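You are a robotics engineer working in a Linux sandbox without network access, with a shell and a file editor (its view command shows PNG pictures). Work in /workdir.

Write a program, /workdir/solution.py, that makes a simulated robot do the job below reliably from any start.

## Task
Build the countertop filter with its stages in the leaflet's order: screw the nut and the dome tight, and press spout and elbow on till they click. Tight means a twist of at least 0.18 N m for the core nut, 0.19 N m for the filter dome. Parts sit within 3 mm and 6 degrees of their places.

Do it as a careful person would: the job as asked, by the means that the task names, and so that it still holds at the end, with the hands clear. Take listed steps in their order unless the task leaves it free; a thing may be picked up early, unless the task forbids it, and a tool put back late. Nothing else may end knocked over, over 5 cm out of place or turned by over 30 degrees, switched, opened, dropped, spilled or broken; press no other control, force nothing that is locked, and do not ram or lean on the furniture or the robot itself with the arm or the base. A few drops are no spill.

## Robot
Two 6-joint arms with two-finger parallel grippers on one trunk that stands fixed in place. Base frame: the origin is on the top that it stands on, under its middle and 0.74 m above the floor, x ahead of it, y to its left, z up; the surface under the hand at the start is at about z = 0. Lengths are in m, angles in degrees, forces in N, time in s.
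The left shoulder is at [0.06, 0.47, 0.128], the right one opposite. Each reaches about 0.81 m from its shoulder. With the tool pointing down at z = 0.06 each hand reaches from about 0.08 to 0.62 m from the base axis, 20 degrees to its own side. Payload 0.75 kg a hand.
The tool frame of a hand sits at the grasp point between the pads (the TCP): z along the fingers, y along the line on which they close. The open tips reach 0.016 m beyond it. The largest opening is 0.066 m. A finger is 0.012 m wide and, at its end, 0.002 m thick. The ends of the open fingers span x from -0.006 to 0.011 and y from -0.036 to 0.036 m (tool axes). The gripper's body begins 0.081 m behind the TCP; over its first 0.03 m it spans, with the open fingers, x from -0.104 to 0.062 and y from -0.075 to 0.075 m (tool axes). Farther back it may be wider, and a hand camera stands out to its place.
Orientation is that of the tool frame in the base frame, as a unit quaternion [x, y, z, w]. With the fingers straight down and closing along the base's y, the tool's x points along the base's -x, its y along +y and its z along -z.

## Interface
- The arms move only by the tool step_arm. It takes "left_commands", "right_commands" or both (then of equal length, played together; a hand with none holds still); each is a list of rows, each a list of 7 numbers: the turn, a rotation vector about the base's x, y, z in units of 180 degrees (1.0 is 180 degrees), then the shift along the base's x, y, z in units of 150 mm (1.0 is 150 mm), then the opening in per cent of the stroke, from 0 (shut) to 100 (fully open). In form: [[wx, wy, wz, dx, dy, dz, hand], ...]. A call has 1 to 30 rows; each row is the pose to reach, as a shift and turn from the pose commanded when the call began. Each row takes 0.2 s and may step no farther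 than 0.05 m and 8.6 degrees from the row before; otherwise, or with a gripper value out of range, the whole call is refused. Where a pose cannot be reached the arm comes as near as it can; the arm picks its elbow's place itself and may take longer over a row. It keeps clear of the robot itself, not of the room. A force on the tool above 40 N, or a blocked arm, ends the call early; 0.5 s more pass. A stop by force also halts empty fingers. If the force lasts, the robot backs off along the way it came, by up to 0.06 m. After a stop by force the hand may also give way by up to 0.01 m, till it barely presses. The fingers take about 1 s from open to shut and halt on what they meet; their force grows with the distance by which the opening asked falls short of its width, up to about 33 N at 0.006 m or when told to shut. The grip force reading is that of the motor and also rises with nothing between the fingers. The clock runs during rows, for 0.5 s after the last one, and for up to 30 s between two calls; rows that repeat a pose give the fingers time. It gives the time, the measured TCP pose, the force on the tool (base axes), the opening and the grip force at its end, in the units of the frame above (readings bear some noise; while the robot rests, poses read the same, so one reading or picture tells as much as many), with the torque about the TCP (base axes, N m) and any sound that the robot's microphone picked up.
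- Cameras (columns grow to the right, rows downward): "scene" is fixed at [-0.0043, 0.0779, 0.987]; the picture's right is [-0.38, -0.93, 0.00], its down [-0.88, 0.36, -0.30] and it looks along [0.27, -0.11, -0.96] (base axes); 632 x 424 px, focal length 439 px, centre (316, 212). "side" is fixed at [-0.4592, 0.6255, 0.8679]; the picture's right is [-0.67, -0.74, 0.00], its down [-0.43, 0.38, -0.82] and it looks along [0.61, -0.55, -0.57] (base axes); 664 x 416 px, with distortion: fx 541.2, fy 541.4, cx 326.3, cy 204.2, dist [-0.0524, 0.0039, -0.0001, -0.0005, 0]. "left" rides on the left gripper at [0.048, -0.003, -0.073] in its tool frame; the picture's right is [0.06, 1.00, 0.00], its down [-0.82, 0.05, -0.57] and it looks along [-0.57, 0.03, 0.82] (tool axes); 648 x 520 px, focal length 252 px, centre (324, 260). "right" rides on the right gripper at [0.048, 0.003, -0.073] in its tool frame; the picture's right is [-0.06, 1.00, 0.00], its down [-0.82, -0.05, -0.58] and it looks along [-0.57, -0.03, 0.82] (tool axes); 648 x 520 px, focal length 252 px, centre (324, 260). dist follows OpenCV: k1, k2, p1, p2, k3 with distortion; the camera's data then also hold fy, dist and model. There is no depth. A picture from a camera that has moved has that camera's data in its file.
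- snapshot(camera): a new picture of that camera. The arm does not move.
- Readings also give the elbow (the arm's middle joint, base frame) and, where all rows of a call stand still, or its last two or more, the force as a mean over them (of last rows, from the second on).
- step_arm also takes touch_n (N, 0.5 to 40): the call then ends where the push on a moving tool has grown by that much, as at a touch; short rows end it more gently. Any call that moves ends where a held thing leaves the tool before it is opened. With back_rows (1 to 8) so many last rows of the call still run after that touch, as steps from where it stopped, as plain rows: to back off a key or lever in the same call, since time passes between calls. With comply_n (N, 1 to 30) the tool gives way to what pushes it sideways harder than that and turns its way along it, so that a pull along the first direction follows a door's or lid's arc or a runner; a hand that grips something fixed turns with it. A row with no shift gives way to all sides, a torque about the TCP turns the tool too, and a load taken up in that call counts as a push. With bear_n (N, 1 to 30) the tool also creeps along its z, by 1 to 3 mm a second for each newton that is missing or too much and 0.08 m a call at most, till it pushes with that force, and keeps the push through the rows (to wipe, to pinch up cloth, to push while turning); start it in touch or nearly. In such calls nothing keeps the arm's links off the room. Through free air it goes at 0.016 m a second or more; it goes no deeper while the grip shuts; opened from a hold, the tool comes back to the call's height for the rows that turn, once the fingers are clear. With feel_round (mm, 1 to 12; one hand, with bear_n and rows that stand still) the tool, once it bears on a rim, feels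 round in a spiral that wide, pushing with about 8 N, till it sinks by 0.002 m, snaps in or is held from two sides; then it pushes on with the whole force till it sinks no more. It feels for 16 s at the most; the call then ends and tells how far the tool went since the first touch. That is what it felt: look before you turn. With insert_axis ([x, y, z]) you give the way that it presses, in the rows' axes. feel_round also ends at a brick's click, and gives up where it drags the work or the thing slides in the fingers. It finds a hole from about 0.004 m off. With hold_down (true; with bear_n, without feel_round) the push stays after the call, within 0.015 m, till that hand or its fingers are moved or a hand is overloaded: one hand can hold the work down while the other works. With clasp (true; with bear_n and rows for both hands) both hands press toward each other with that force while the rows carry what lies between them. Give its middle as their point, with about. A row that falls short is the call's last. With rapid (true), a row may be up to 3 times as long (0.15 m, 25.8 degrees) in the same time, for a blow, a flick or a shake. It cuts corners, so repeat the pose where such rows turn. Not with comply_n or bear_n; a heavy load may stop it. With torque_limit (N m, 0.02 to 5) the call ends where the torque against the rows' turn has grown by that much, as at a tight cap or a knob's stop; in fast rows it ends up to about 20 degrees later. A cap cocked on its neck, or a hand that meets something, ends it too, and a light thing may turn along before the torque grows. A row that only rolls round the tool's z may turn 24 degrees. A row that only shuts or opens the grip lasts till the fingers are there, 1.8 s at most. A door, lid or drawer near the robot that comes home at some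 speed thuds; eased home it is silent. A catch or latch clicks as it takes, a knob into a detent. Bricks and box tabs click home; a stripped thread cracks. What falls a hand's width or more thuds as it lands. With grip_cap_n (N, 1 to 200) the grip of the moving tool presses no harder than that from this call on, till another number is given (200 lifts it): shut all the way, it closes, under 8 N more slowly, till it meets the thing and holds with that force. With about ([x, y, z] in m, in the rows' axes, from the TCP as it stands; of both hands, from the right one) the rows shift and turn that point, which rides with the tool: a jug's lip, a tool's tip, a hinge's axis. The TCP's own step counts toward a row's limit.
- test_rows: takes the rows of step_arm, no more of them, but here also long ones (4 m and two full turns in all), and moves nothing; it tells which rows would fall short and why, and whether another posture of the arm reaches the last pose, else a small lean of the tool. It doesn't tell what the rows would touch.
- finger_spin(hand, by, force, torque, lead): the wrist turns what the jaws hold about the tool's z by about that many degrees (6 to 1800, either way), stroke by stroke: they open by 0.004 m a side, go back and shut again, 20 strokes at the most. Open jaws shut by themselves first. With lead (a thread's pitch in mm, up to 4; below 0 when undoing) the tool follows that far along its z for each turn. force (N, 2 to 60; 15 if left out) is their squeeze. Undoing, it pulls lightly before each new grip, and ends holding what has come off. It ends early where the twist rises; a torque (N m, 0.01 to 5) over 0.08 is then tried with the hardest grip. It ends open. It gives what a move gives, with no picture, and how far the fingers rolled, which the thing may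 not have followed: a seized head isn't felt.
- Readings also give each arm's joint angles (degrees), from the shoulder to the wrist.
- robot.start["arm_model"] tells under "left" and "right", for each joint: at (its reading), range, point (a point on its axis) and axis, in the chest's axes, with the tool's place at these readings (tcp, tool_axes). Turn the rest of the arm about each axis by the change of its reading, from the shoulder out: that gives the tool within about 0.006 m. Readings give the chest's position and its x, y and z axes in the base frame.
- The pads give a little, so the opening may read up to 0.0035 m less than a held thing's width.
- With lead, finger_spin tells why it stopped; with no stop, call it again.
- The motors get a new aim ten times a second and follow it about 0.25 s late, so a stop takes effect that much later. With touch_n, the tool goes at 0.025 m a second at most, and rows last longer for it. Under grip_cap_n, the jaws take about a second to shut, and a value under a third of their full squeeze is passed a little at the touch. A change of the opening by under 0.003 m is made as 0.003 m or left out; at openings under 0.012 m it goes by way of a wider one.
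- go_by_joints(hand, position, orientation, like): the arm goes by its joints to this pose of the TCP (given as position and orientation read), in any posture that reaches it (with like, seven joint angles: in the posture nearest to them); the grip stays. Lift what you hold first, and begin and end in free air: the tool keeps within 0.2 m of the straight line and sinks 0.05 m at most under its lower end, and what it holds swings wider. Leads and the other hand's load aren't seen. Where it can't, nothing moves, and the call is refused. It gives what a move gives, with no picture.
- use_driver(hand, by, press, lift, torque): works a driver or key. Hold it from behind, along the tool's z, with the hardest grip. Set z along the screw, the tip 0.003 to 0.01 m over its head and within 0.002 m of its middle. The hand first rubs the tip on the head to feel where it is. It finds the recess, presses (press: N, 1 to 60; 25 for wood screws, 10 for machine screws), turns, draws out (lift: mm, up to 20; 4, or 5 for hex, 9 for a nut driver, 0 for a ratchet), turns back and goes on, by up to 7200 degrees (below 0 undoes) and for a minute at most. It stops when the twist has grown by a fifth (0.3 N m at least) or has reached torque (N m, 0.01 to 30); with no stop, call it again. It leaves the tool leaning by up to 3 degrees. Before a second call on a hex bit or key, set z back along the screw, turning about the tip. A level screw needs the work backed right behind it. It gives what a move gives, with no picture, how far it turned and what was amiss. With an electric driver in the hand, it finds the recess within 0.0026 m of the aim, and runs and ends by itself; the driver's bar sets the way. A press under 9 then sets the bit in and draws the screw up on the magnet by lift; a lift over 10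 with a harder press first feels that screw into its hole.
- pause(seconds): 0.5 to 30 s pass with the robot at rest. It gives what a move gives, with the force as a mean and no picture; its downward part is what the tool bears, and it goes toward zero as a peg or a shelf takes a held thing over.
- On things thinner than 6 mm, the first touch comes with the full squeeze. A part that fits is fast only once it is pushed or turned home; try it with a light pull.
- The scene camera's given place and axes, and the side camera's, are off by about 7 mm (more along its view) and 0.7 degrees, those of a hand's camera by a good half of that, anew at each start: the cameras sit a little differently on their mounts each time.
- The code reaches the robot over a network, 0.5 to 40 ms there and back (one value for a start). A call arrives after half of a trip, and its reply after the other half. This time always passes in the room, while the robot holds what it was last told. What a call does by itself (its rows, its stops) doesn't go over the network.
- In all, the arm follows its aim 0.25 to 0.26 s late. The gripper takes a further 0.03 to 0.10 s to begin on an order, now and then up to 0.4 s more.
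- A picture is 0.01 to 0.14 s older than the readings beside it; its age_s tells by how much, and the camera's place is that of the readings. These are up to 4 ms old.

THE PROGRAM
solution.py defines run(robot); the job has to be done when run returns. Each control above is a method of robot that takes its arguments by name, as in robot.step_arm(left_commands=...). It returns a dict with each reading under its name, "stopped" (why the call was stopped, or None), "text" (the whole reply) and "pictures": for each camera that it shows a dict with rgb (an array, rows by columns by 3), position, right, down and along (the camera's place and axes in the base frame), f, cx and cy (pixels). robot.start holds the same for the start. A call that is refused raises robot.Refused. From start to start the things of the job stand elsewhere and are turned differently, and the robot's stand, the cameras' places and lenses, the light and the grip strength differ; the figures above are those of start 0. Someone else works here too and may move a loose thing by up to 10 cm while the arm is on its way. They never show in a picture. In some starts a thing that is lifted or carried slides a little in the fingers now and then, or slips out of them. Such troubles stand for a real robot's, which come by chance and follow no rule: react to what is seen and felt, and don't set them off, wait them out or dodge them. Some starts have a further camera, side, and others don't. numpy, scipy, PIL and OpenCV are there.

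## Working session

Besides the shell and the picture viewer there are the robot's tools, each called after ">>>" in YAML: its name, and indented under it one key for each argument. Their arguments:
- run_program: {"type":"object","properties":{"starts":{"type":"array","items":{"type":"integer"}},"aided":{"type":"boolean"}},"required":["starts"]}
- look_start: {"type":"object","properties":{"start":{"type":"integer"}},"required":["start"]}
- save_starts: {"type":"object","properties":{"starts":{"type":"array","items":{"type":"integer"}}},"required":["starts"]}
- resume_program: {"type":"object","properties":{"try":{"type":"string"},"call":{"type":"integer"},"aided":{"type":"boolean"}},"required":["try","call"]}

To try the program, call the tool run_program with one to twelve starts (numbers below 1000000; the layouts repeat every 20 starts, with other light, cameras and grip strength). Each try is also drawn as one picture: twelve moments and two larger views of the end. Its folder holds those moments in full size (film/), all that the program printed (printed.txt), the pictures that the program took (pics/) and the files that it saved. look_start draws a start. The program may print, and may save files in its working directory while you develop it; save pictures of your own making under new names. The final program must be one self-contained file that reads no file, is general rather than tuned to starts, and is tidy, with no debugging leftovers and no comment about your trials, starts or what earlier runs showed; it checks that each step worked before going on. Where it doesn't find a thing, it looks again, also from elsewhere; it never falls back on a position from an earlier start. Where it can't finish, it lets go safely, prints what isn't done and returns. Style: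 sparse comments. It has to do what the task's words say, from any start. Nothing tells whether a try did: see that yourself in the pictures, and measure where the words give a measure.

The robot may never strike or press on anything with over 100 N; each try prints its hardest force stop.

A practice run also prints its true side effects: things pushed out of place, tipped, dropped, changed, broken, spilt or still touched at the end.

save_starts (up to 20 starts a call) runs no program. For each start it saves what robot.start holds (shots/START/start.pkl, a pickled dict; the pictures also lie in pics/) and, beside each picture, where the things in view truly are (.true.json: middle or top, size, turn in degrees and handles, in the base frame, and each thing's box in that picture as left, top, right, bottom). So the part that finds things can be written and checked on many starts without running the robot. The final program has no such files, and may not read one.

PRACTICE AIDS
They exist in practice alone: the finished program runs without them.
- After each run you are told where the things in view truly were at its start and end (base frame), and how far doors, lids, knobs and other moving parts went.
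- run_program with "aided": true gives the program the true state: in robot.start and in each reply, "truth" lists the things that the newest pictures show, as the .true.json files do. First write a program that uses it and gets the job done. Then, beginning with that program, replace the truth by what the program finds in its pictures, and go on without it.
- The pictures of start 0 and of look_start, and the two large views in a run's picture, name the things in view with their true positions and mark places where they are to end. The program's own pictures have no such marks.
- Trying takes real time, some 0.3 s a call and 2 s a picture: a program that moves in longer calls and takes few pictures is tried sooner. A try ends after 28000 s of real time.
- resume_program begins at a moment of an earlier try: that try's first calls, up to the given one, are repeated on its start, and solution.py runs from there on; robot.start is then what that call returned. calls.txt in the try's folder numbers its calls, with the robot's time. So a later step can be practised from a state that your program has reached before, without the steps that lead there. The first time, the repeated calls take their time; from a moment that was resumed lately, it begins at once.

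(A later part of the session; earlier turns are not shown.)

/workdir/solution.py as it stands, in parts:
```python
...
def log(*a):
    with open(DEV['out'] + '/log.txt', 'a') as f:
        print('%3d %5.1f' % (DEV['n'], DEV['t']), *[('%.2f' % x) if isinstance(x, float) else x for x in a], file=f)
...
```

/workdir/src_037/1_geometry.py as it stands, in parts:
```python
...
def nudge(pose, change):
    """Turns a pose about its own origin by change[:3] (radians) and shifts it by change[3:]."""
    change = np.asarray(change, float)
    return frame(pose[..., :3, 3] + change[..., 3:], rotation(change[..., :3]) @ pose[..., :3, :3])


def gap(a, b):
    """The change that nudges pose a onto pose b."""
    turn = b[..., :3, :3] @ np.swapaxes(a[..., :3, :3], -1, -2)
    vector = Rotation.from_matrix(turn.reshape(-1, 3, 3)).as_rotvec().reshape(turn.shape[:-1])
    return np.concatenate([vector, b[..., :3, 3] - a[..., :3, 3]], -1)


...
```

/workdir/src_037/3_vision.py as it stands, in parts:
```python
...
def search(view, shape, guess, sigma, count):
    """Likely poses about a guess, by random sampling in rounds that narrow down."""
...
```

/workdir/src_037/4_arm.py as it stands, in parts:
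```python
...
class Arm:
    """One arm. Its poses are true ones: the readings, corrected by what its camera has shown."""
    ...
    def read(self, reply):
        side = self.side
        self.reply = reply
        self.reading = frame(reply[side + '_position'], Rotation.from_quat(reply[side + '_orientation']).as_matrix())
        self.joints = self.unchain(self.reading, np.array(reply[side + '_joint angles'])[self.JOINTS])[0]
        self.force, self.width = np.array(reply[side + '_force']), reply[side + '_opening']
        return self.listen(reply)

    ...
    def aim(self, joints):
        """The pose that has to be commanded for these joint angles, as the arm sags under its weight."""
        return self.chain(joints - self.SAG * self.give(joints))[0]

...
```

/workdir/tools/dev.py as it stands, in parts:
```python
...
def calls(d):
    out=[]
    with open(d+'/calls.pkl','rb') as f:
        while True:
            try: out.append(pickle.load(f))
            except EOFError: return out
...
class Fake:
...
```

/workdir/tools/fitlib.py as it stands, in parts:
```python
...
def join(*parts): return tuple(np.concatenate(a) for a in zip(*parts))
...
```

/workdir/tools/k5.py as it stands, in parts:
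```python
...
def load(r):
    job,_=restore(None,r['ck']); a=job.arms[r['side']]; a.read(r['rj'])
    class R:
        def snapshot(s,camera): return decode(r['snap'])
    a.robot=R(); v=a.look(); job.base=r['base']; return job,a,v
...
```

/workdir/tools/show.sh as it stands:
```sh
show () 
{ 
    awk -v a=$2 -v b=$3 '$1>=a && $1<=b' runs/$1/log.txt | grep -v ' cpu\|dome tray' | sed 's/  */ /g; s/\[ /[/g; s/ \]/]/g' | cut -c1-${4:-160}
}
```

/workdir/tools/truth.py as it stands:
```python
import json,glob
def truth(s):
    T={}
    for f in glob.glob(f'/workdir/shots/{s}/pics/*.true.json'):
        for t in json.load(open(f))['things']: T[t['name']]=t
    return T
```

```bash
cd /workdir; cat tools/dev.py | head -60; cat > /tmp/a.py <<'E'
exec(open('/workdir/tools/dev.py').read())
for d,a,b in (('037_start50',493,511),('037_start40',568,587)):
    C=calls('/workdir/runs/'+d) if os.path.exists('/workdir/runs/'+d+'/calls.pkl') and 0 else None
    f=open('/workdir/runs/'+d+'/calls.pkl','rb'); C=[]
    while True:
        try: c=pickle.load(f); c[2].pop('pictures',None); C.append(c)
        except EOFError: break
    for k in range(a,b):
        n,kw,r=C[k]
        if n!='step_arm': print(k,n); continue
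        rows=np.array(kw['right_commands'])
        print(k,len(rows),'cmd',rows[-1,:3]*180,rows[-1,3:6]*150,'| t',r['t'],1000*np.array(r['right_position']),np.array(r['right_joint angles'])[[0,1,3,4,5,6]],np.array(r['right_force']),r['right_opening'])
E
python3 /tmp/a.py | sed 's/  */ /g; s/\[ /[/g; s/ \]/]/g'
```

```text
import glob,pickle,json,time,sys,os
for _f in sorted(glob.glob('/workdir/src/[1-9]_*.py')): exec(compile(open(_f).read(),_f,'exec'))
exec(open("/workdir/src/0_dev.txt").read()); DEV["out"]="/workdir/v"
exec(open('/workdir/tools/truth.py').read())
def draw(v,shape=None,pose=None,fit=None,sc=2,crop=None,pad=25,size=None):
    im=np.clip(v.image[...,::-1],0,255).astype(np.uint8); im=im.copy(); im[~v.free]//=2
    if fit is not None and id(v) in getattr(fit,'marks',{}): px,off,g=fit.marks[id(v)]; good=(np.abs(off)<1)&(g>0.034)
    elif shape is not None:
        P,a,seen=outline(shape.edges,inverse(v.place)@pose); px=v.pixels(P)[seen]; good=np.ones(len(px),bool)
    else: px=np.zeros((0,2)); good=[]
    H,W=v.free.shape
    if crop=='auto':
        crop=(0,0,W,H) if not len(px) else (int(np.clip(px[:,0].min()-pad,0,W-10)),int(np.clip(px[:,1].min()-pad,0,H-10)),int(np.clip(px[:,0].max()+pad,10,W)),int(np.clip(px[:,1].max()+pad,10,H)))
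    if crop is None: crop=(0,0,W,H)
    im=im[crop[1]:crop[3],crop[0]:crop[2]]
    if size: sc=size/max(im.shape[:2])
    im=cv2.resize(im,None,fx=sc,fy=sc,interpolation=cv2.INTER_CUBIC)
    for p,gd in zip(px,good): cv2.circle(im,tuple(map(int,((p-crop[:2]+0.5)*sc-0.5).round())),1,(0,255,0) if gd else (0,0,255),-1)
    return im
def grid(ims,cols,out='/workdir/v/a.png',labels=None):
    h=max(i.shape[0] for i in ims); w=max(i.shape[1] for i in ims)
    M=np.zeros(((len(ims)+cols-1)//cols*h,cols*w,3),np.uint8)
    for k,i in enumerate(ims):
        M[k//cols*h:k//cols*h+i.shape[0],k%cols*w:k%cols*w+i.shape[1]]=i
        if labels: cv2.putText(M,str(labels[k]),(k%cols*w+2,k//cols*h+12),0,0.42,(0,255,255),1)
    cv2.imwrite(out,M)
def loadlog(d): return pickle.load(open(d+'/log.pkl','rb'))
def calls(d):
    out=[]
    with open(d+'/calls.pkl','rb') as f:
        while True:
            try: out.append(pickle.load(f))
            except EOFError: return out
def decode(r):
    r=dict(r)
    if 'pictures' in r: r['pictures']={c:dict(p,rgb=cv2.imdecode(p['rgb'],1)) for c,p in r['pictures'].items()}
    return r
class Fake:
    class Refused(Exception): pass
    def __init__(s,start): s.start=start
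class Replay:
    class Refused(Exception): pass
    class End(BaseException): pass
    def __init__(s,d):
        s.L=calls(d); s.start=decode(s.L[0][2]); s.i=0
    def __getattr__(s,name):
        def call(**k):
            s.i+=1; DEV['n']=s.i
            if s.i>=len(s.L): raise Replay.End()
            if s.L[s.i][0]!=name: print('mismatch',s.i,name,s.L[s.i][0]); raise Replay.End()
            return decode(s.L[s.i][2])
        return call
def replay(d,f=None):
    os.system('rm -rf /workdir/v/log.txt /workdir/v/fits'); import traceback
    try: (f or run)(Replay(d))
    except (Exception,Replay.End):
        tb=sys.exc_info()[2]; traceback.print_exc(limit=-1); fr=[]
        while tb: fr.append(tb.tb_frame); tb=tb.tb_next
        return {x.f_code.co_name:x.f_locals for x in fr}
def scatter(series,title='',size=(400,300)):
493 5 cmd [-1.42 1.04 -0.] [-0.33 -0.56 -13.33] | t 767.9 [361.1 -60.8 181.9] [53.2 31.6 52.8 1.2 95.1 -164.2] [-2.4 -3.2 3.8] 0.0567
494 15 cmd [-3.31 -1.42 -329.18] [0. 0. 0.] | t 773.4 [353.7 -61. 178.5] [53.5 32.5 52. 2.2 97.3 164.3] [-1.4 -0.2 8.7] 0.0564
495 2 cmd [1.42 -1.03 0.] [0.38 0.53 13.06] | t 774.4 [354. -60.7 178.7] [53.5 32.5 52. 2.1 97.2 164.9] [-4.2 -2.7 0.8] 0.0564
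496 1 cmd [0. 0. 0.] [0. 0. 0.] | t 775.3 [357.5 -60.1 178.1] [53.4 32.5 52. 1.7 96.5 164.9] [1.9 3.7 -4.] 0.066
497 snapshot
498 2 cmd [1.69 -1.21 0.1] [-7.65 2.12 9.65] | t 778.7 [357.4 -59.7 178.4] [53.4 31.2 54.2 1.6 94.2 165.1] [13.8 14.5 -1.2] 0.066
499 2 cmd [0.41 -0.27 0.02] [-3.74 2.02 8.38] | t 779.6 [355.3 -60.4 179.] [53.7 31.1 54.2 1.4 94.6 165.9] [4.1 3. -12.6] 0.0657
500 2 cmd [0.63 -0.14 1.06] [-2.86 1.68 4.68] | t 780.5 [352.4 -59.4 180.5] [53.9 31.1 54. 1.5 95.1 165.6] [1.5 -0.6 -17.1] 0.0657
501 2 cmd [0.25 -0.19 0.16] [-0.28 -0.38 -0.] | t 781.5 [352.9 -57.4 181.8] [54. 31.1 53.8 1.6 94.8 165.6] [12.1 13.9 -8.7] 0.0657
502 2 cmd [-0. -0. 0.08] [-0.55 -0.76 -0.05] | t 782.4 [352.8 -57.3 182.] [54. 31. 53.8 1.6 94.8 165.5] [11.6 14.5 -8.9] 0.0657
503 2 cmd [-0. -0. -0.51] [3.78 -3.87 -0.04] | t 783.3 [351.9 -58.3 181.9] [54. 30.6 54.5 1.6 94.3 165.1] [13.5 18.2 -6.4] 0.066
504 2 cmd [-0.39 0.15 0.27] [-1.91 3.13 -4.12] | t 784.2 [352. -58.2 181.9] [54.1 30.6 54.6 1.6 94.2 165.1] [8.1 10.9 -9.8] 0.066
505 15 cmd [-11.78 -21.86 329.21] [-0. -0. -0.] | t 787.8 [345. -54.7 198.5] [55. 28.3 55.2 1.4 93.4 -164.3] [-0.8 -1.2 -3.9] 0.066
506 3 cmd [-2.25 1.79 -0.09] [10.82 -3.88 -19.03] | t 788.9 [354.8 -60.1 188.8] [53.6 29.9 54.4 1.6 94.2 -166.1] [-6.8 -7. -2.3] 0.066
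507 2 cmd [-0.65 0.54 -0.04] [-6.13 4.63 -5.19] | t 789.8 [354.1 -60. 183.2] [53.7 30.8 53.9 1.7 94.9 -165.4] [-6.9 -10.7 -5.] 0.066
508 2 cmd [-0. 0.01 0.] [-1.15 1.38 0.01] | t 790.8 [352.7 -58.3 183.1] [53.9 30.9 53.8 1.7 95. -165.1] [-7.8 -11.2 -4.1] 0.066
509 2 cmd [0.28 -0.33 -0.16] [1.66 -2.82 4.13] | t 791.7 [353.1 -58.5 184.3] [53.9 31. 53.4 1.6 95.3 -165.2] [-2.6 -3.8 -2.3] 0.066
510 1 cmd [0. 0. 0.] [0. 0. 0.] | t 793.2 [352.9 -59.3 185.] [53.8 30.9 53.5 1.7 95.4 -164.9] [0.7 0.5 3.2] 0.0
568 5 cmd [-1.51 0.63 0.] [-0.47 -1.31 -11.1] | t 855.5 [235.7 -59.3 180.1] [66.1 16.9 76.5 1.6 85.7 -164.1] [-1.9 -2.6 7.1] 0.0566
569 29 cmd [-7.4 13.89 -328.7] [0. 0. 0.] | t 863.8 [235.4 -60.1 175.4] [66.4 16.6 77.9 1. 84.3 164.8] [-1.7 -4. -0.6] 0.0563
570 2 cmd [1.51 -0.63 -0.] [0.62 1.44 11.] | t 864.7 [235.4 -60.1 175.5] [66.4 16.7 77.8 1. 84.5 164.9] [0. 2.2 0.] 0.0563
571 1 cmd [0. 0. 0.] [0. 0. 0.] | t 865.6 [234.1 -60.5 175.2] [66.4 16.7 77.8 1.2 84.7 164.9] [-1.9 -1.7 -6.1] 0.0658
572 snapshot
573 2 cmd [-0.36 0.13 -0.12] [7.47 -0.51 4.38] | t 867.4 [235.9 -61.9 175.7] [66.1 17.4 76.7 1.3 86.3 164.8] [-6.5 -11.9 -13.9] 0.0658
574 2 cmd [2.13 -1.12 0.11] [2.42 0.79 16.51] | t 868.4 [248.8 -61.6 192.7] [64.9 16.6 74.5 0.7 86.8 164.5] [0.5 0.9 -5.] 0.0661
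575 3 cmd [-2.47 2.04 1.65] [-14.84 4.22 -24.37] | t 869.5 [246. -59.5 187.1] [65.2 16.9 75.2 0.9 85.9 164.3] [4. -1.8 4.5] 0.0661
576 2 cmd [-1.11 0.93 0.17] [-7.23 -0.38 -5.31] | t 870.4 [245.2 -61.6 183.] [65.2 17.4 75.3 0.8 86.6 164.4] [5.5 -3.4 5.9] 0.0661
577 2 cmd [1.3 -0.11 0.64] [-6.93 0.53 10.15] | t 871.3 [244. -63.1 182.2] [65.3 17.1 75.9 0.9 86.5 164.6] [12.5 8.3 4.7] 0.0661
578 2 cmd [-0.37 0.67 1.09] [-3.77 6.53 -6.82] | t 872.2 [243.9 -62.6 182.3] [65.3 17. 75.9 1. 86.3 164.4] [4.7 -10.4 1.8] 0.0661
579 2 cmd [0.25 -0.22 -0.75] [3.45 -4.61 3.5] | t 873.1 [244.1 -62.1 182.3] [65.3 17.1 75.9 1. 86.2 164.2] [12.4 7. 5.6] 0.0661
580 15 cmd [18.21 -18.53 328.14] [-0. -0. -0.] | t 876.6 [219.7 -56.3 179.6] [67.3 17.5 75.8 3.4 87.5 -164.4] [-3.1 -7.9 -2.6] 0.0661
581 3 cmd [0.87 -2.99 -0.25] [21.02 -5.79 3.62] | t 877.8 [236.7 -57.7 179.4] [66.3 17.5 75.8 1. 86. -166.4] [3.9 9.6 2.3] 0.0661
582 2 cmd [0.2 0.5 -1.34] [1.54 -1.57 0.] | t 878.7 [238.3 -59.1 178.8] [65.9 17.4 76. 1.4 86. -166.] [1.8 5.1 0.1] 0.0661
583 2 cmd [0.46 -0.21 0.02] [0.71 1.59 6.35] | t 879.6 [238.1 -59.6 180.1] [65.9 17.4 75.8 1.4 86.4 -166.] [-1.3 0.3 -4.4] 0.0661
584 2 cmd [0.07 -0.03 -0.12] [0.98 -0.11 0.65] | t 880.5 [238.6 -59.3 181.5] [65.9 17.4 75.6 1.4 86.5 -166.] [-1.5 -0.7 -5.4] 0.0661
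585 2 cmd [-0.91 0.36 0.53] [-2.94 1.02 -7.03] | t 881.5 [239.4 -58.2 181.6] [65.9 17.4 75.6 1.4 86.2 -165.8] [2.3 4.9 0.1] 0.0661
586 1 cmd [0. 0. 0.] [0. 0. 0.] | t 883.0 [242.2 -62.1 182.3] [65.5 17.3 75.6 1. 86.8 -165.7] [0.5 -3.3 -0.6] 0.0
```

```bash
cd /workdir; ls runs/037_start50/fits | grep '^4[89]\|^5[012]'; ls runs/037_start40/fits | grep '^5[5-9]'; cat tools/fits.py; python3 tools/fits.py 2 0.5 0,0,648,520 037_start50/484_seated 037_start50/497_seated 037_start40/556_seated 037_start40/572_seated
```

```text
484_base.jpg
484_seated.jpg
497_base.jpg
497_seated.jpg
519_base.jpg
519_seated.jpg
521_base.jpg
521_seated.jpg
522_base.jpg
522_seated.jpg
556_base.jpg
556_seated.jpg
572_base.jpg
572_seated.jpg
595_base.jpg
595_seated.jpg
597_base.jpg
597_seated.jpg
598_base.jpg
598_seated.jpg
import sys,cv2,numpy as np
# usage: fits.py cols scale x0,y0,x1,y1(orig px) run/name ...
cols,sc=int(sys.argv[1]),float(sys.argv[2]); box=[2*int(v) for v in sys.argv[3].split(',')]
ims=[]
for a in sys.argv[4:]:
    r,n=a.split('/'); im=cv2.imread(f'/workdir/runs/{r}/fits/{n}.jpg')[box[1]:box[3],box[0]:box[2]]
    im=cv2.resize(im,None,fx=sc/2,fy=sc/2,interpolation=cv2.INTER_AREA if sc<2 else cv2.INTER_CUBIC); cv2.putText(im,a,(3,14),0,0.5,(0,255,255),1); ims.append(im)
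while len(ims)%cols: ims.append(0*ims[0])
cv2.imwrite('/workdir/v/a.png',np.vstack([np.hstack(ims[i:i+cols]) for i in range(0,len(ims),cols)]))
```

```bash
cd /workdir; python3 tools/fits.py 2 0.9 0,0,648,520 037_start50/484_seated 037_start50/497_seated 037_start40/556_seated 037_start40/572_seated
```

```text
(no output)
```

View /workdir/v/a.png

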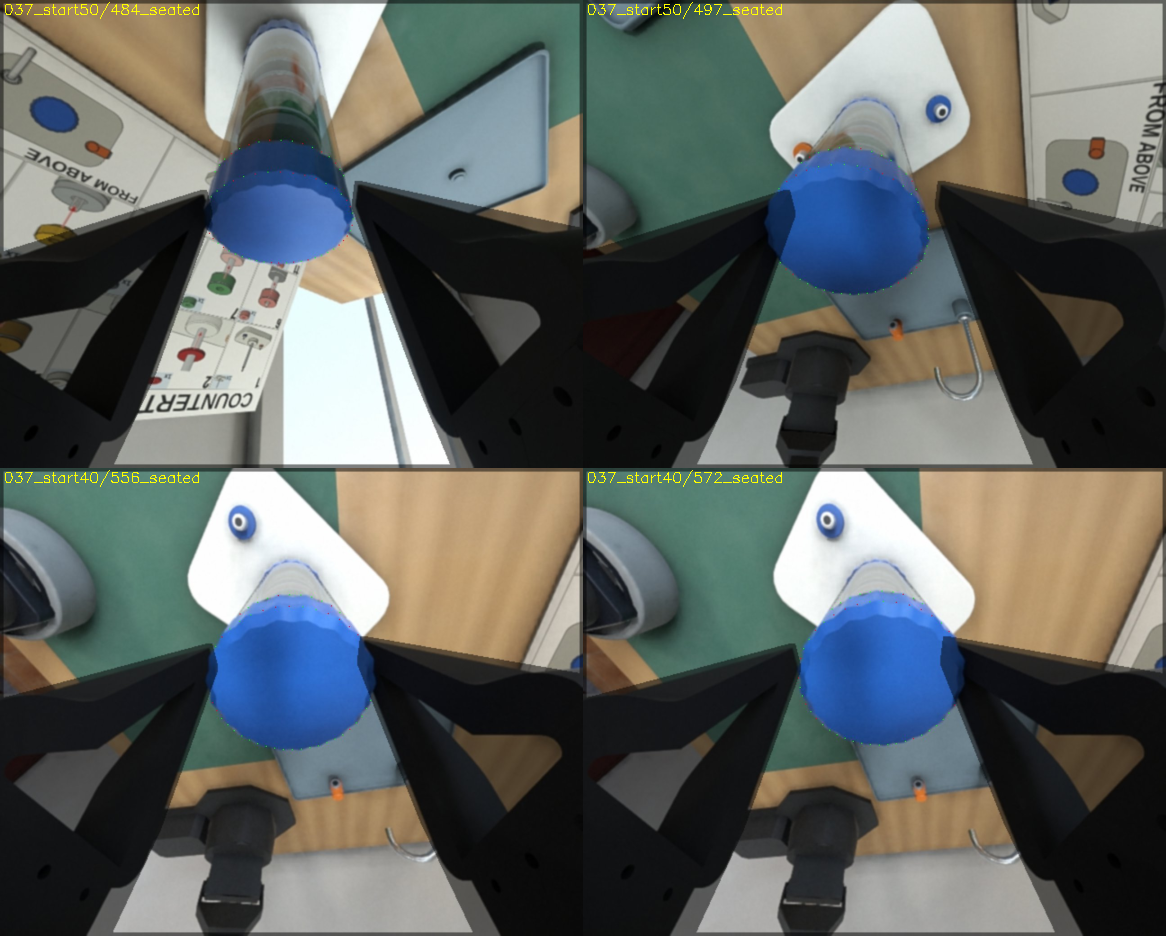

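```bash
cd /workdir; cat > tools/strokes.py <<'E'
import sys,re,glob,numpy as np
np.set_printoptions(precision=1,suppress=True,linewidth=200)
vec=lambda s:np.array([float(x) for x in s.split()])
for d in sorted(sum([glob.glob('/workdir/runs/'+a+'*') for a in sys.argv[2:]],[])):
    L=open(d+'/log.txt').read().split('\n'); part=None; out=[]
    for k,l in enumerate(L):
        if '=====' in l: part='nut' if 'nut' in l else 'dome' if 'dome' in l else None
        if part!=sys.argv[1]: continue
        m=re.search(r' (push|turned) \[([^\]]*)\] tilt \[([^\]]*)\] j5 (\S+) \[([^\]]*)\]',l)
        if m and m[1]=='push': a=vec(m[2]); ta=vec(m[3]); j=float(m[4])
        elif m:
            b=vec(m[2]); nxt=L[k+1:k+9]
            mv=next((vec(re.search(r'moved \[([^\]]*)\]',x)[1]) for x in nxt if 'moved' in x),np.zeros(3))
            st=next((re.search(r'settle (\d) \[([^\]]*)\]',x) for x in nxt if 'settle' in x),None)
            if float(m[4])-j>50: out.append('d%.0f,%.0f,%.0f t%.1f m%.0f s%s%s'%(*(b-a),np.linalg.norm(vec(m[3])-ta),np.linalg.norm(mv[:2]),st[1] if st else '-','!%.0f'%np.linalg.norm(vec(st[2])[:2]) if st and st[1]=='5' else ''))
    print(d[-11:],' | '.join(out))
E
python3 tools/strokes.py dome 034 035 037; python3 tools/strokes.py nut 037; . tools/show.sh; show 037_start43 436 460 150 | grep -v 'spot\|travel'
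```

```text
034_start21 d0,-1,-3 t0.4 m2 s1 | d1,-1,-4 t0.9 m0 s1
034_start22 d1,-0,-5 t0.8 m2 s5!0 | d1,1,-3 t1.3 m1 s4
034_start23 d1,-1,-4 t1.9 m0 s3 | d0,1,-3 t1.8 m1 s3
034_start24 
034_start26 
034_start28 
034_start29 d1,-1,-4 t1.0 m2 s5!2 | d0,-0,-3 t1.2 m0 s2
034_start31 d1,-1,-4 t0.9 m0 s5!2 | d-2,1,3 t1.2 m14 s- | d1,0,-4 t1.9 m0 s5!1
034_start32 
034_start35 d0,-1,-4 t1.2 m2 s4 | d-0,-1,-3 t0.8 m1 s1 | d1,-1,-1 t1.8 m1 s4
034_start37 d2,-1,-4 t0.9 m1 s2 | d-2,2,-3 t0.6 m3 s5!1 | d-3,3,-1 t2.3 m4 s2
034_start39 d0,-0,-4 t1.0 m1 s5!0 | d-0,0,-3 t0.9 m0 s5!1
035_start23 d-1,-1,-5 t1.3 m2 s5!1 | d-1,1,-4 t0.9 m0 s3 | d-1,-1,-1 t1.0 m2 s2
035_start24 d3,-1,-4 t1.2 m2 s1 | d3,-0,-3 t1.4 m0 s2
035_start26 d-0,-0,-4 t0.7 m4 s5!1 | d-0,-0,-3 t1.2 m2 s3 | d-1,0,-1 t1.7 m1 s5!0
035_start28 d1,-0,-4 t0.7 m0 s1 | d-3,1,-3 t0.7 m3 s3 | d-2,0,-2 t1.7 m1 s4
035_start29 d-1,0,-4 t0.7 m4 s4 | d1,-1,-4 t0.4 m0 s1
035_start32 d1,-0,-4 t1.1 m1 s5!0 | d1,-0,-4 t1.0 m0 s3 | d-1,0,-0 t1.1 m1 s2
035_start35 d0,-3,-3 t0.7 m2 s3 | d-0,-0,-3 t0.8 m1 s1 | d1,1,-1 t2.3 m1 s2
035_start39 d0,-0,-4 t1.0 m2 s1 | d3,1,-3 t1.1 m5 s2 | d-1,-1,-1 t2.0 m0 s1
037_start40 d1,-0,-4 t0.9 m0 s4 | d1,-1,-5 t0.6 m3 s5!6
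037_start41 d0,-1,-4 t0.9 m1 s1 | d0,0,-3 t0.9 m0 s4
037_start42 d0,1,-4 t0.9 m1 s2 | d0,0,-5 t0.9 m0 s4
037_start43 d1,-0,-5 t0.9 m1 s4 | d-0,0,-4 t0.8 m1 s5!1 | d-0,0,-1 t1.7 m1 s1
037_start44 d1,-0,-5 t1.2 m1 s2 | d1,0,-4 t1.1 m0 s4 | d-3,1,-1 t2.0 m4 s3
037_start45 d1,-1,-5 t0.4 m1 s3 | d-0,0,-4 t0.7 m2 s1 | d-1,2,-1 t1.7 m0 s3
037_start46 d1,-1,-3 t1.1 m2 s5!0 | d1,0,-3 t1.1 m1 s4
037_start47 d1,-1,-4 t0.7 m1 s1 | d1,-0,-4 t0.5 m1 s3 | d-1,1,-1 t0.7 m1 s0
037_start48 d0,0,-4 t0.4 m1 s1 | d1,-0,-4 t0.5 m0 s1
037_start49 d1,-0,-4 t1.0 m0 s4 | d-0,-1,-4 t1.2 m0 s2 | d-1,0,-1 t1.8 m1 s4
037_start50 d-7,-0,-3 t2.5 m9 s5!1 | d4,-1,-4 t2.3 m3 s5!1
037_start51 d1,-0,-5 t0.5 m1 s5!1 | d-0,0,-5 t0.8 m0 s4
037_start40 d0,-0,-1 t0.2 m0 s2 | d1,-0,-1 t0.2 m0 s2 | d2,-0,-1 t0.3 m0 s2 | d2,-0,-1 t0.1 m0 s2 | d1,0,-1 t0.3 m0 s5!1 | d2,-0,-1 t0.2 m0 s3 | d6,5,-0 t0.6 m1 s5!1
037_start41 d-1,0,-2 t0.1 m1 s1 | d1,-1,-1 t0.1 m0 s1 | d-0,0,-1 t0.2 m0 s0 | d-0,0,-1 t0.2 m0 s0 | d1,0,-1 t0.1 m0 s0 | d0,-0,-1 t0.2 m0 s0 | d3,2,-1 t1.1 m1 s3
037_start42 d1,1,-1 t0.1 m1 s5!1 | d0,1,-1 t0.1 m0 s0 | d0,1,-2 t0.2 m1 s3 | d-0,0,-1 t0.3 m1 s3 | d-1,0,-1 t0.3 m0 s4 | d-0,1,-2 t0.2 m0 s2 | d-1,1,-1 t0.3 m1 s3
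037_start43 d-1,1,-2 t0.5 m1 s3 | d-1,0,-1 t0.3 m0 s1 | d0,1,-3 t0.2 m0 s5!0 | d0,0,-2 t0.2 m0 s0 | d0,0,-2 t0.2 m0 s0 | d-0,0,-2 t0.5 m0 s5!0 | d-2,-1,-1 t0.8 m1 s0
037_start44 d1,0,-1 t0.2 m1 s1 | d1,-0,-1 t0.4 m0 s5!1 | d1,1,-2 t0.2 m0 s1 | d0,1,-1 t0.2 m0 s1 | d1,-0,-1 t0.2 m0 s5!3 | d-1,0,-2 t0.1 m0 s1 | d-0,1,-1 t0.3 m1 s5!2
037_start45 d1,-0,-2 t0.1 m0 s1 | d0,2,-2 t0.3 m0 s5!1 | d0,0,-1 t0.5 m0 s0 | d-0,0,-2 t0.2 m0 s0 | d0,-0,-1 t0.3 m0 s2 | d1,2,-2 t0.3 m0 s4 | d-3,0,-2 t0.8 m0 s1
037_start46 d0,0,-1 t0.1 m1 s2 | d1,0,-1 t0.1 m0 s1 | d0,0,-1 t0.1 m0 s1 | d1,0,-1 t0.0 m0 s3 | d1,0,-1 t0.2 m0 s1 | d1,0,-1 t0.3 m0 s2 | d2,3,-1 t0.3 m1 s2
037_start47 d0,-0,-1 t0.3 m1 s5!1 | d2,1,-1 t0.2 m0 s5!1 | d1,-0,-1 t0.1 m0 s0 | d1,-0,-1 t0.2 m0 s5!2 | d2,-1,-1 t0.1 m1 s0 | d-0,0,-2 t0.1 m0 s5!1 | d0,2,-1 t0.1 m1 s3
037_start48 d-0,-0,-1 t0.1 m1 s2 | d1,0,-1 t0.1 m0 s0 | d0,1,-1 t0.4 m0 s2 | d1,-0,-1 t0.2 m0 s3 | d1,-0,-1 t0.2 m0 s0 | d1,0,-1 t0.1 m0 s0 | d-2,0,-1 t0.6 m0 s5!0
037_start49 d-0,1,-1 t0.1 m0 s1 | d0,0,-1 t0.2 m0 s2 | d-0,-0,-1 t0.2 m0 s3 | d0,1,-1 t0.1 m0 s1 | d1,0,-1 t0.2 m0 s0 | d1,-0,-1 t0.1 m0 s0 | d-0,1,-1 t0.0 m0 s0
037_start50 d1,0,-2 t0.1 m0 s2 | d1,-0,-1 t0.3 m0 s2 | d1,-0,-2 t0.3 m0 s0 | d1,-1,-1 t0.1 m0 s0 | d0,2,-2 t0.1 m0 s1 | d1,-0,-1 t0.1 m0 s2 | d4,2,-1 t0.9 m0 s2
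037_start51 d-0,1,-2 t0.2 m0 s1 | d-0,1,-1 t0.2 m0 s1 | d1,-0,-2 t0.3 m0 s1 | d-0,0,-1 t0.2 m0 s1 | d0,1,-2 t0.1 m0 s2 | d0,2,-1 t0.4 m0 s4 | d2,3,-1 t0.1 m0 s5!1
436 643.4 turned [220.57 48.13 170.03] tilt [-0.05 -0.22] j5 164.0 [-2.5 -10.5 1.1] [0.14, 0.05, 0.09] w 25.9 push 8.9
439 645.5 base q 0.70 n 486 c 0.19 [219.57 47.41 0.32] tilt [0.18 -0.29] yaw -36.7 moved [0.22 -0.21 -0.03]
439 645.5 seated q 0.73 n 86 c 0.61 [220.18 47.02 153.46] tilt [0. -0.] yaw -36.7 off [0.62 -0.39 3.15] [0. 0. 0.]
444 653.0 settle 5 [-0.1 -0.06 -1.56] [-0.34 0.04 0.1]
446 657.5 settle 0 [-0.4 0.35 0.38] [0.26 -0.11 0.]
448 659.7 grip [219.87 46.69 172.56] tilt [0.08 0.11] j5 -164.9 [3.6 16.1 7.9] [-0.2, 0.1, -0.09] w 27.6 push 0.0
449 661.2 push [219.77 46.69 172.66] tilt [0.08 0.11] j5 -164.9 [-3.6 -12.8 2.5] [0.19, -0.02, -0.01] w 27.6 push 9.1
450 666.4 turned [220.17 47.14 171.15] tilt [-0.05 -0.06] j5 164.2 [-4.3 -13.9 2.3] [0.13, -0.12, 0.13] w 27.3 push 9.1
453 668.4 base q 0.71 n 488 c 0.20 [219.41 47.7 0.3] tilt [0.22 -0.24] yaw -36.6 moved [-0.15 0.29 -0.02]
453 668.4 seated q 0.76 n 86 c 0.58 [220.06 47.27 152.45] tilt [0. -0.] yaw -36.6 off [0.65 -0.43 2.15] [0. 0. -0.]
453 668.4 settle 0 [-0.32 -0.14 -0.1] [0.04 0.06 0.]
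457 676.2 settle 2 [-0.52 -0.6 0.55] [-0.05 -0.02 -0.26]
459 678.8 grip [219.97 47.28 164.54] tilt [-0.26 -0.22] j5 -164.8 [1.8 5.9 0.9] [-0.06, -0.02, 0.02] w 40.6 push 0.0
459 678.8 TROUBLE the fingers did not close on the core nut
```

```bash
cd /workdir; cat > /tmp/a.py <<'E'
exec(open('/workdir/tools/dev.py').read())
import re
def load(d):
    f=open('/workdir/runs/'+d+'/calls.pkl','rb'); C=[]
    while True:
        try: c=pickle.load(f); c[2].pop('pictures',None); C.append(c)
        except EOFError: return C
for d in sys.argv[1:]:
    C=load(d); a=Arm(Fake(C[0][2]),'right')
    cmd=a.aim(a.joints); out=[]; prev=None
    for k,(n,kw,r) in enumerate(C):
        if n!='step_arm' or 'right_commands' not in kw: continue
        rows=np.array(kw['right_commands']); before=a.reading; off=gap(a.aim(a.joints),cmd); a.read(r)
        cmd=nudge(cmd,np.r_[rows[-1,:3]*np.pi,rows[-1,3:6]*0.15])
        if 'now the measured one' in r['text']: cmd=a.reading; out.append('R')
        if abs(rows[-1,2])*180>200 and not rows[-1,3:6].any() and rows[-1,6]>0:
            mv=1000*(a.reading-before)[:3,3]
            out.append('%d o%.0f,%.0f,%.0f t%.1f,%.1f m%.0f,%.0f,%.0f'%(k,*(1000*off[3:]),*np.degrees(off[:2]),*mv))
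    print(d,' | '.join(out))
print(C[20][2]['text'])
E
python3 /tmp/a.py 037_start40 037_start50 037_start43 037_start44 037_start41 037_start47
```

```text
037_start40 391 o-1,-1,1 t0.2,0.0 m0,-2,-0 | 403 o-0,1,1 t0.7,-0.0 m0,-0,0 | 415 o-1,2,2 t0.9,0.1 m-1,1,1 | 428 o0,2,2 t1.1,-0.1 m0,1,0 | 445 o1,-0,2 t0.8,-0.1 m-0,0,0 | 457 o1,1,2 t0.9,-0.0 m-0,0,1 | R | R | 562 o-1,-2,-6 t1.1,0.9 m2,-2,2 | 580 o-27,7,-11 t1.0,3.0 m-24,6,-3 | R | R
037_start50 333 o-0,1,3 t0.5,-0.2 m0,-0,2 | 344 o-1,1,1 t0.3,0.1 m-1,-0,1 | 359 o0,-0,4 t0.7,-0.4 m1,-0,-1 | 369 o-1,0,4 t0.5,-0.1 m-1,-1,2 | 380 o1,-1,3 t0.4,-0.3 m1,0,1 | 391 o0,0,2 t0.3,-0.1 m0,1,2 | R | 417 o1,-0,-9 t0.1,1.1 m4,-2,4 | R | R | 505 o-5,2,12 t1.4,-2.1 m-7,4,17 | R | R
037_start43 418 o-1,1,5 t0.8,-0.2 m1,2,1 | 431 o-1,0,2 t0.1,-0.0 m0,-1,0 | 446 o-0,2,0 t0.3,-0.0 m0,0,-5 | 455 o-1,1,4 t0.7,-0.1 m0,1,-5 | 490 o-2,1,4 t0.7,-0.1 m-0,-1,-3 | 504 o-0,1,5 t0.9,-0.3 m1,-0,1 | R | R | 589 o-0,0,-11 t1.7,1.1 m2,-1,2 | 608 o-1,-1,-9 t1.6,1.3 m2,-1,-2 | R | R
037_start44 383 o1,-0,4 t0.7,-0.2 m0,-1,-1 | 397 o-0,-1,5 t0.6,-0.0 m-0,-1,2 | 407 o1,-0,2 t0.8,0.0 m0,-1,3 | 418 o2,1,3 t0.9,-0.1 m1,1,5 | 436 o-1,1,1 t0.6,-0.2 m0,1,-2 | 449 o2,-0,3 t0.9,-0.2 m1,1,1 | R | R | 538 o-1,-1,-8 t1.6,0.6 m0,-2,5 | 557 o-0,0,-7 t2.1,0.5 m2,0,5 | R | R
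037_start41 346 o0,-0,2 t0.4,0.1 m-1,0,-0 | 356 o1,1,3 t0.7,-0.3 m-0,0,1 | 365 o1,1,2 t0.7,-0.1 m-0,0,1 | 374 o1,0,3 t0.7,-0.1 m-1,-0,0 | 383 o1,0,3 t0.5,-0.2 m-1,-1,0 | 392 o1,1,3 t0.7,-0.3 m0,1,2 | R | R | 507 o0,-1,-6 t1.7,0.1 m1,-2,4 | 523 o-1,-0,-7 t1.5,0.1 m1,-2,3 | R | R
037_start47 388 o-0,2,1 t0.8,-0.0 m0,1,0 | 404 o-1,2,2 t0.9,-0.1 m-0,1,1 | 413 o-2,1,2 t0.7,-0.0 m-0,0,0 | 428 o-1,1,2 t0.4,0.1 m0,-1,1 | 439 o-2,1,3 t0.6,-0.0 m-0,-1,1 | 455 o-0,1,1 t0.7,-0.1 m0,-0,1 | R | R | 559 o-1,0,-4 t1.8,0.9 m2,1,6 | 576 o-1,0,-5 t1.3,0.9 m1,0,4 | R | R
taken
```

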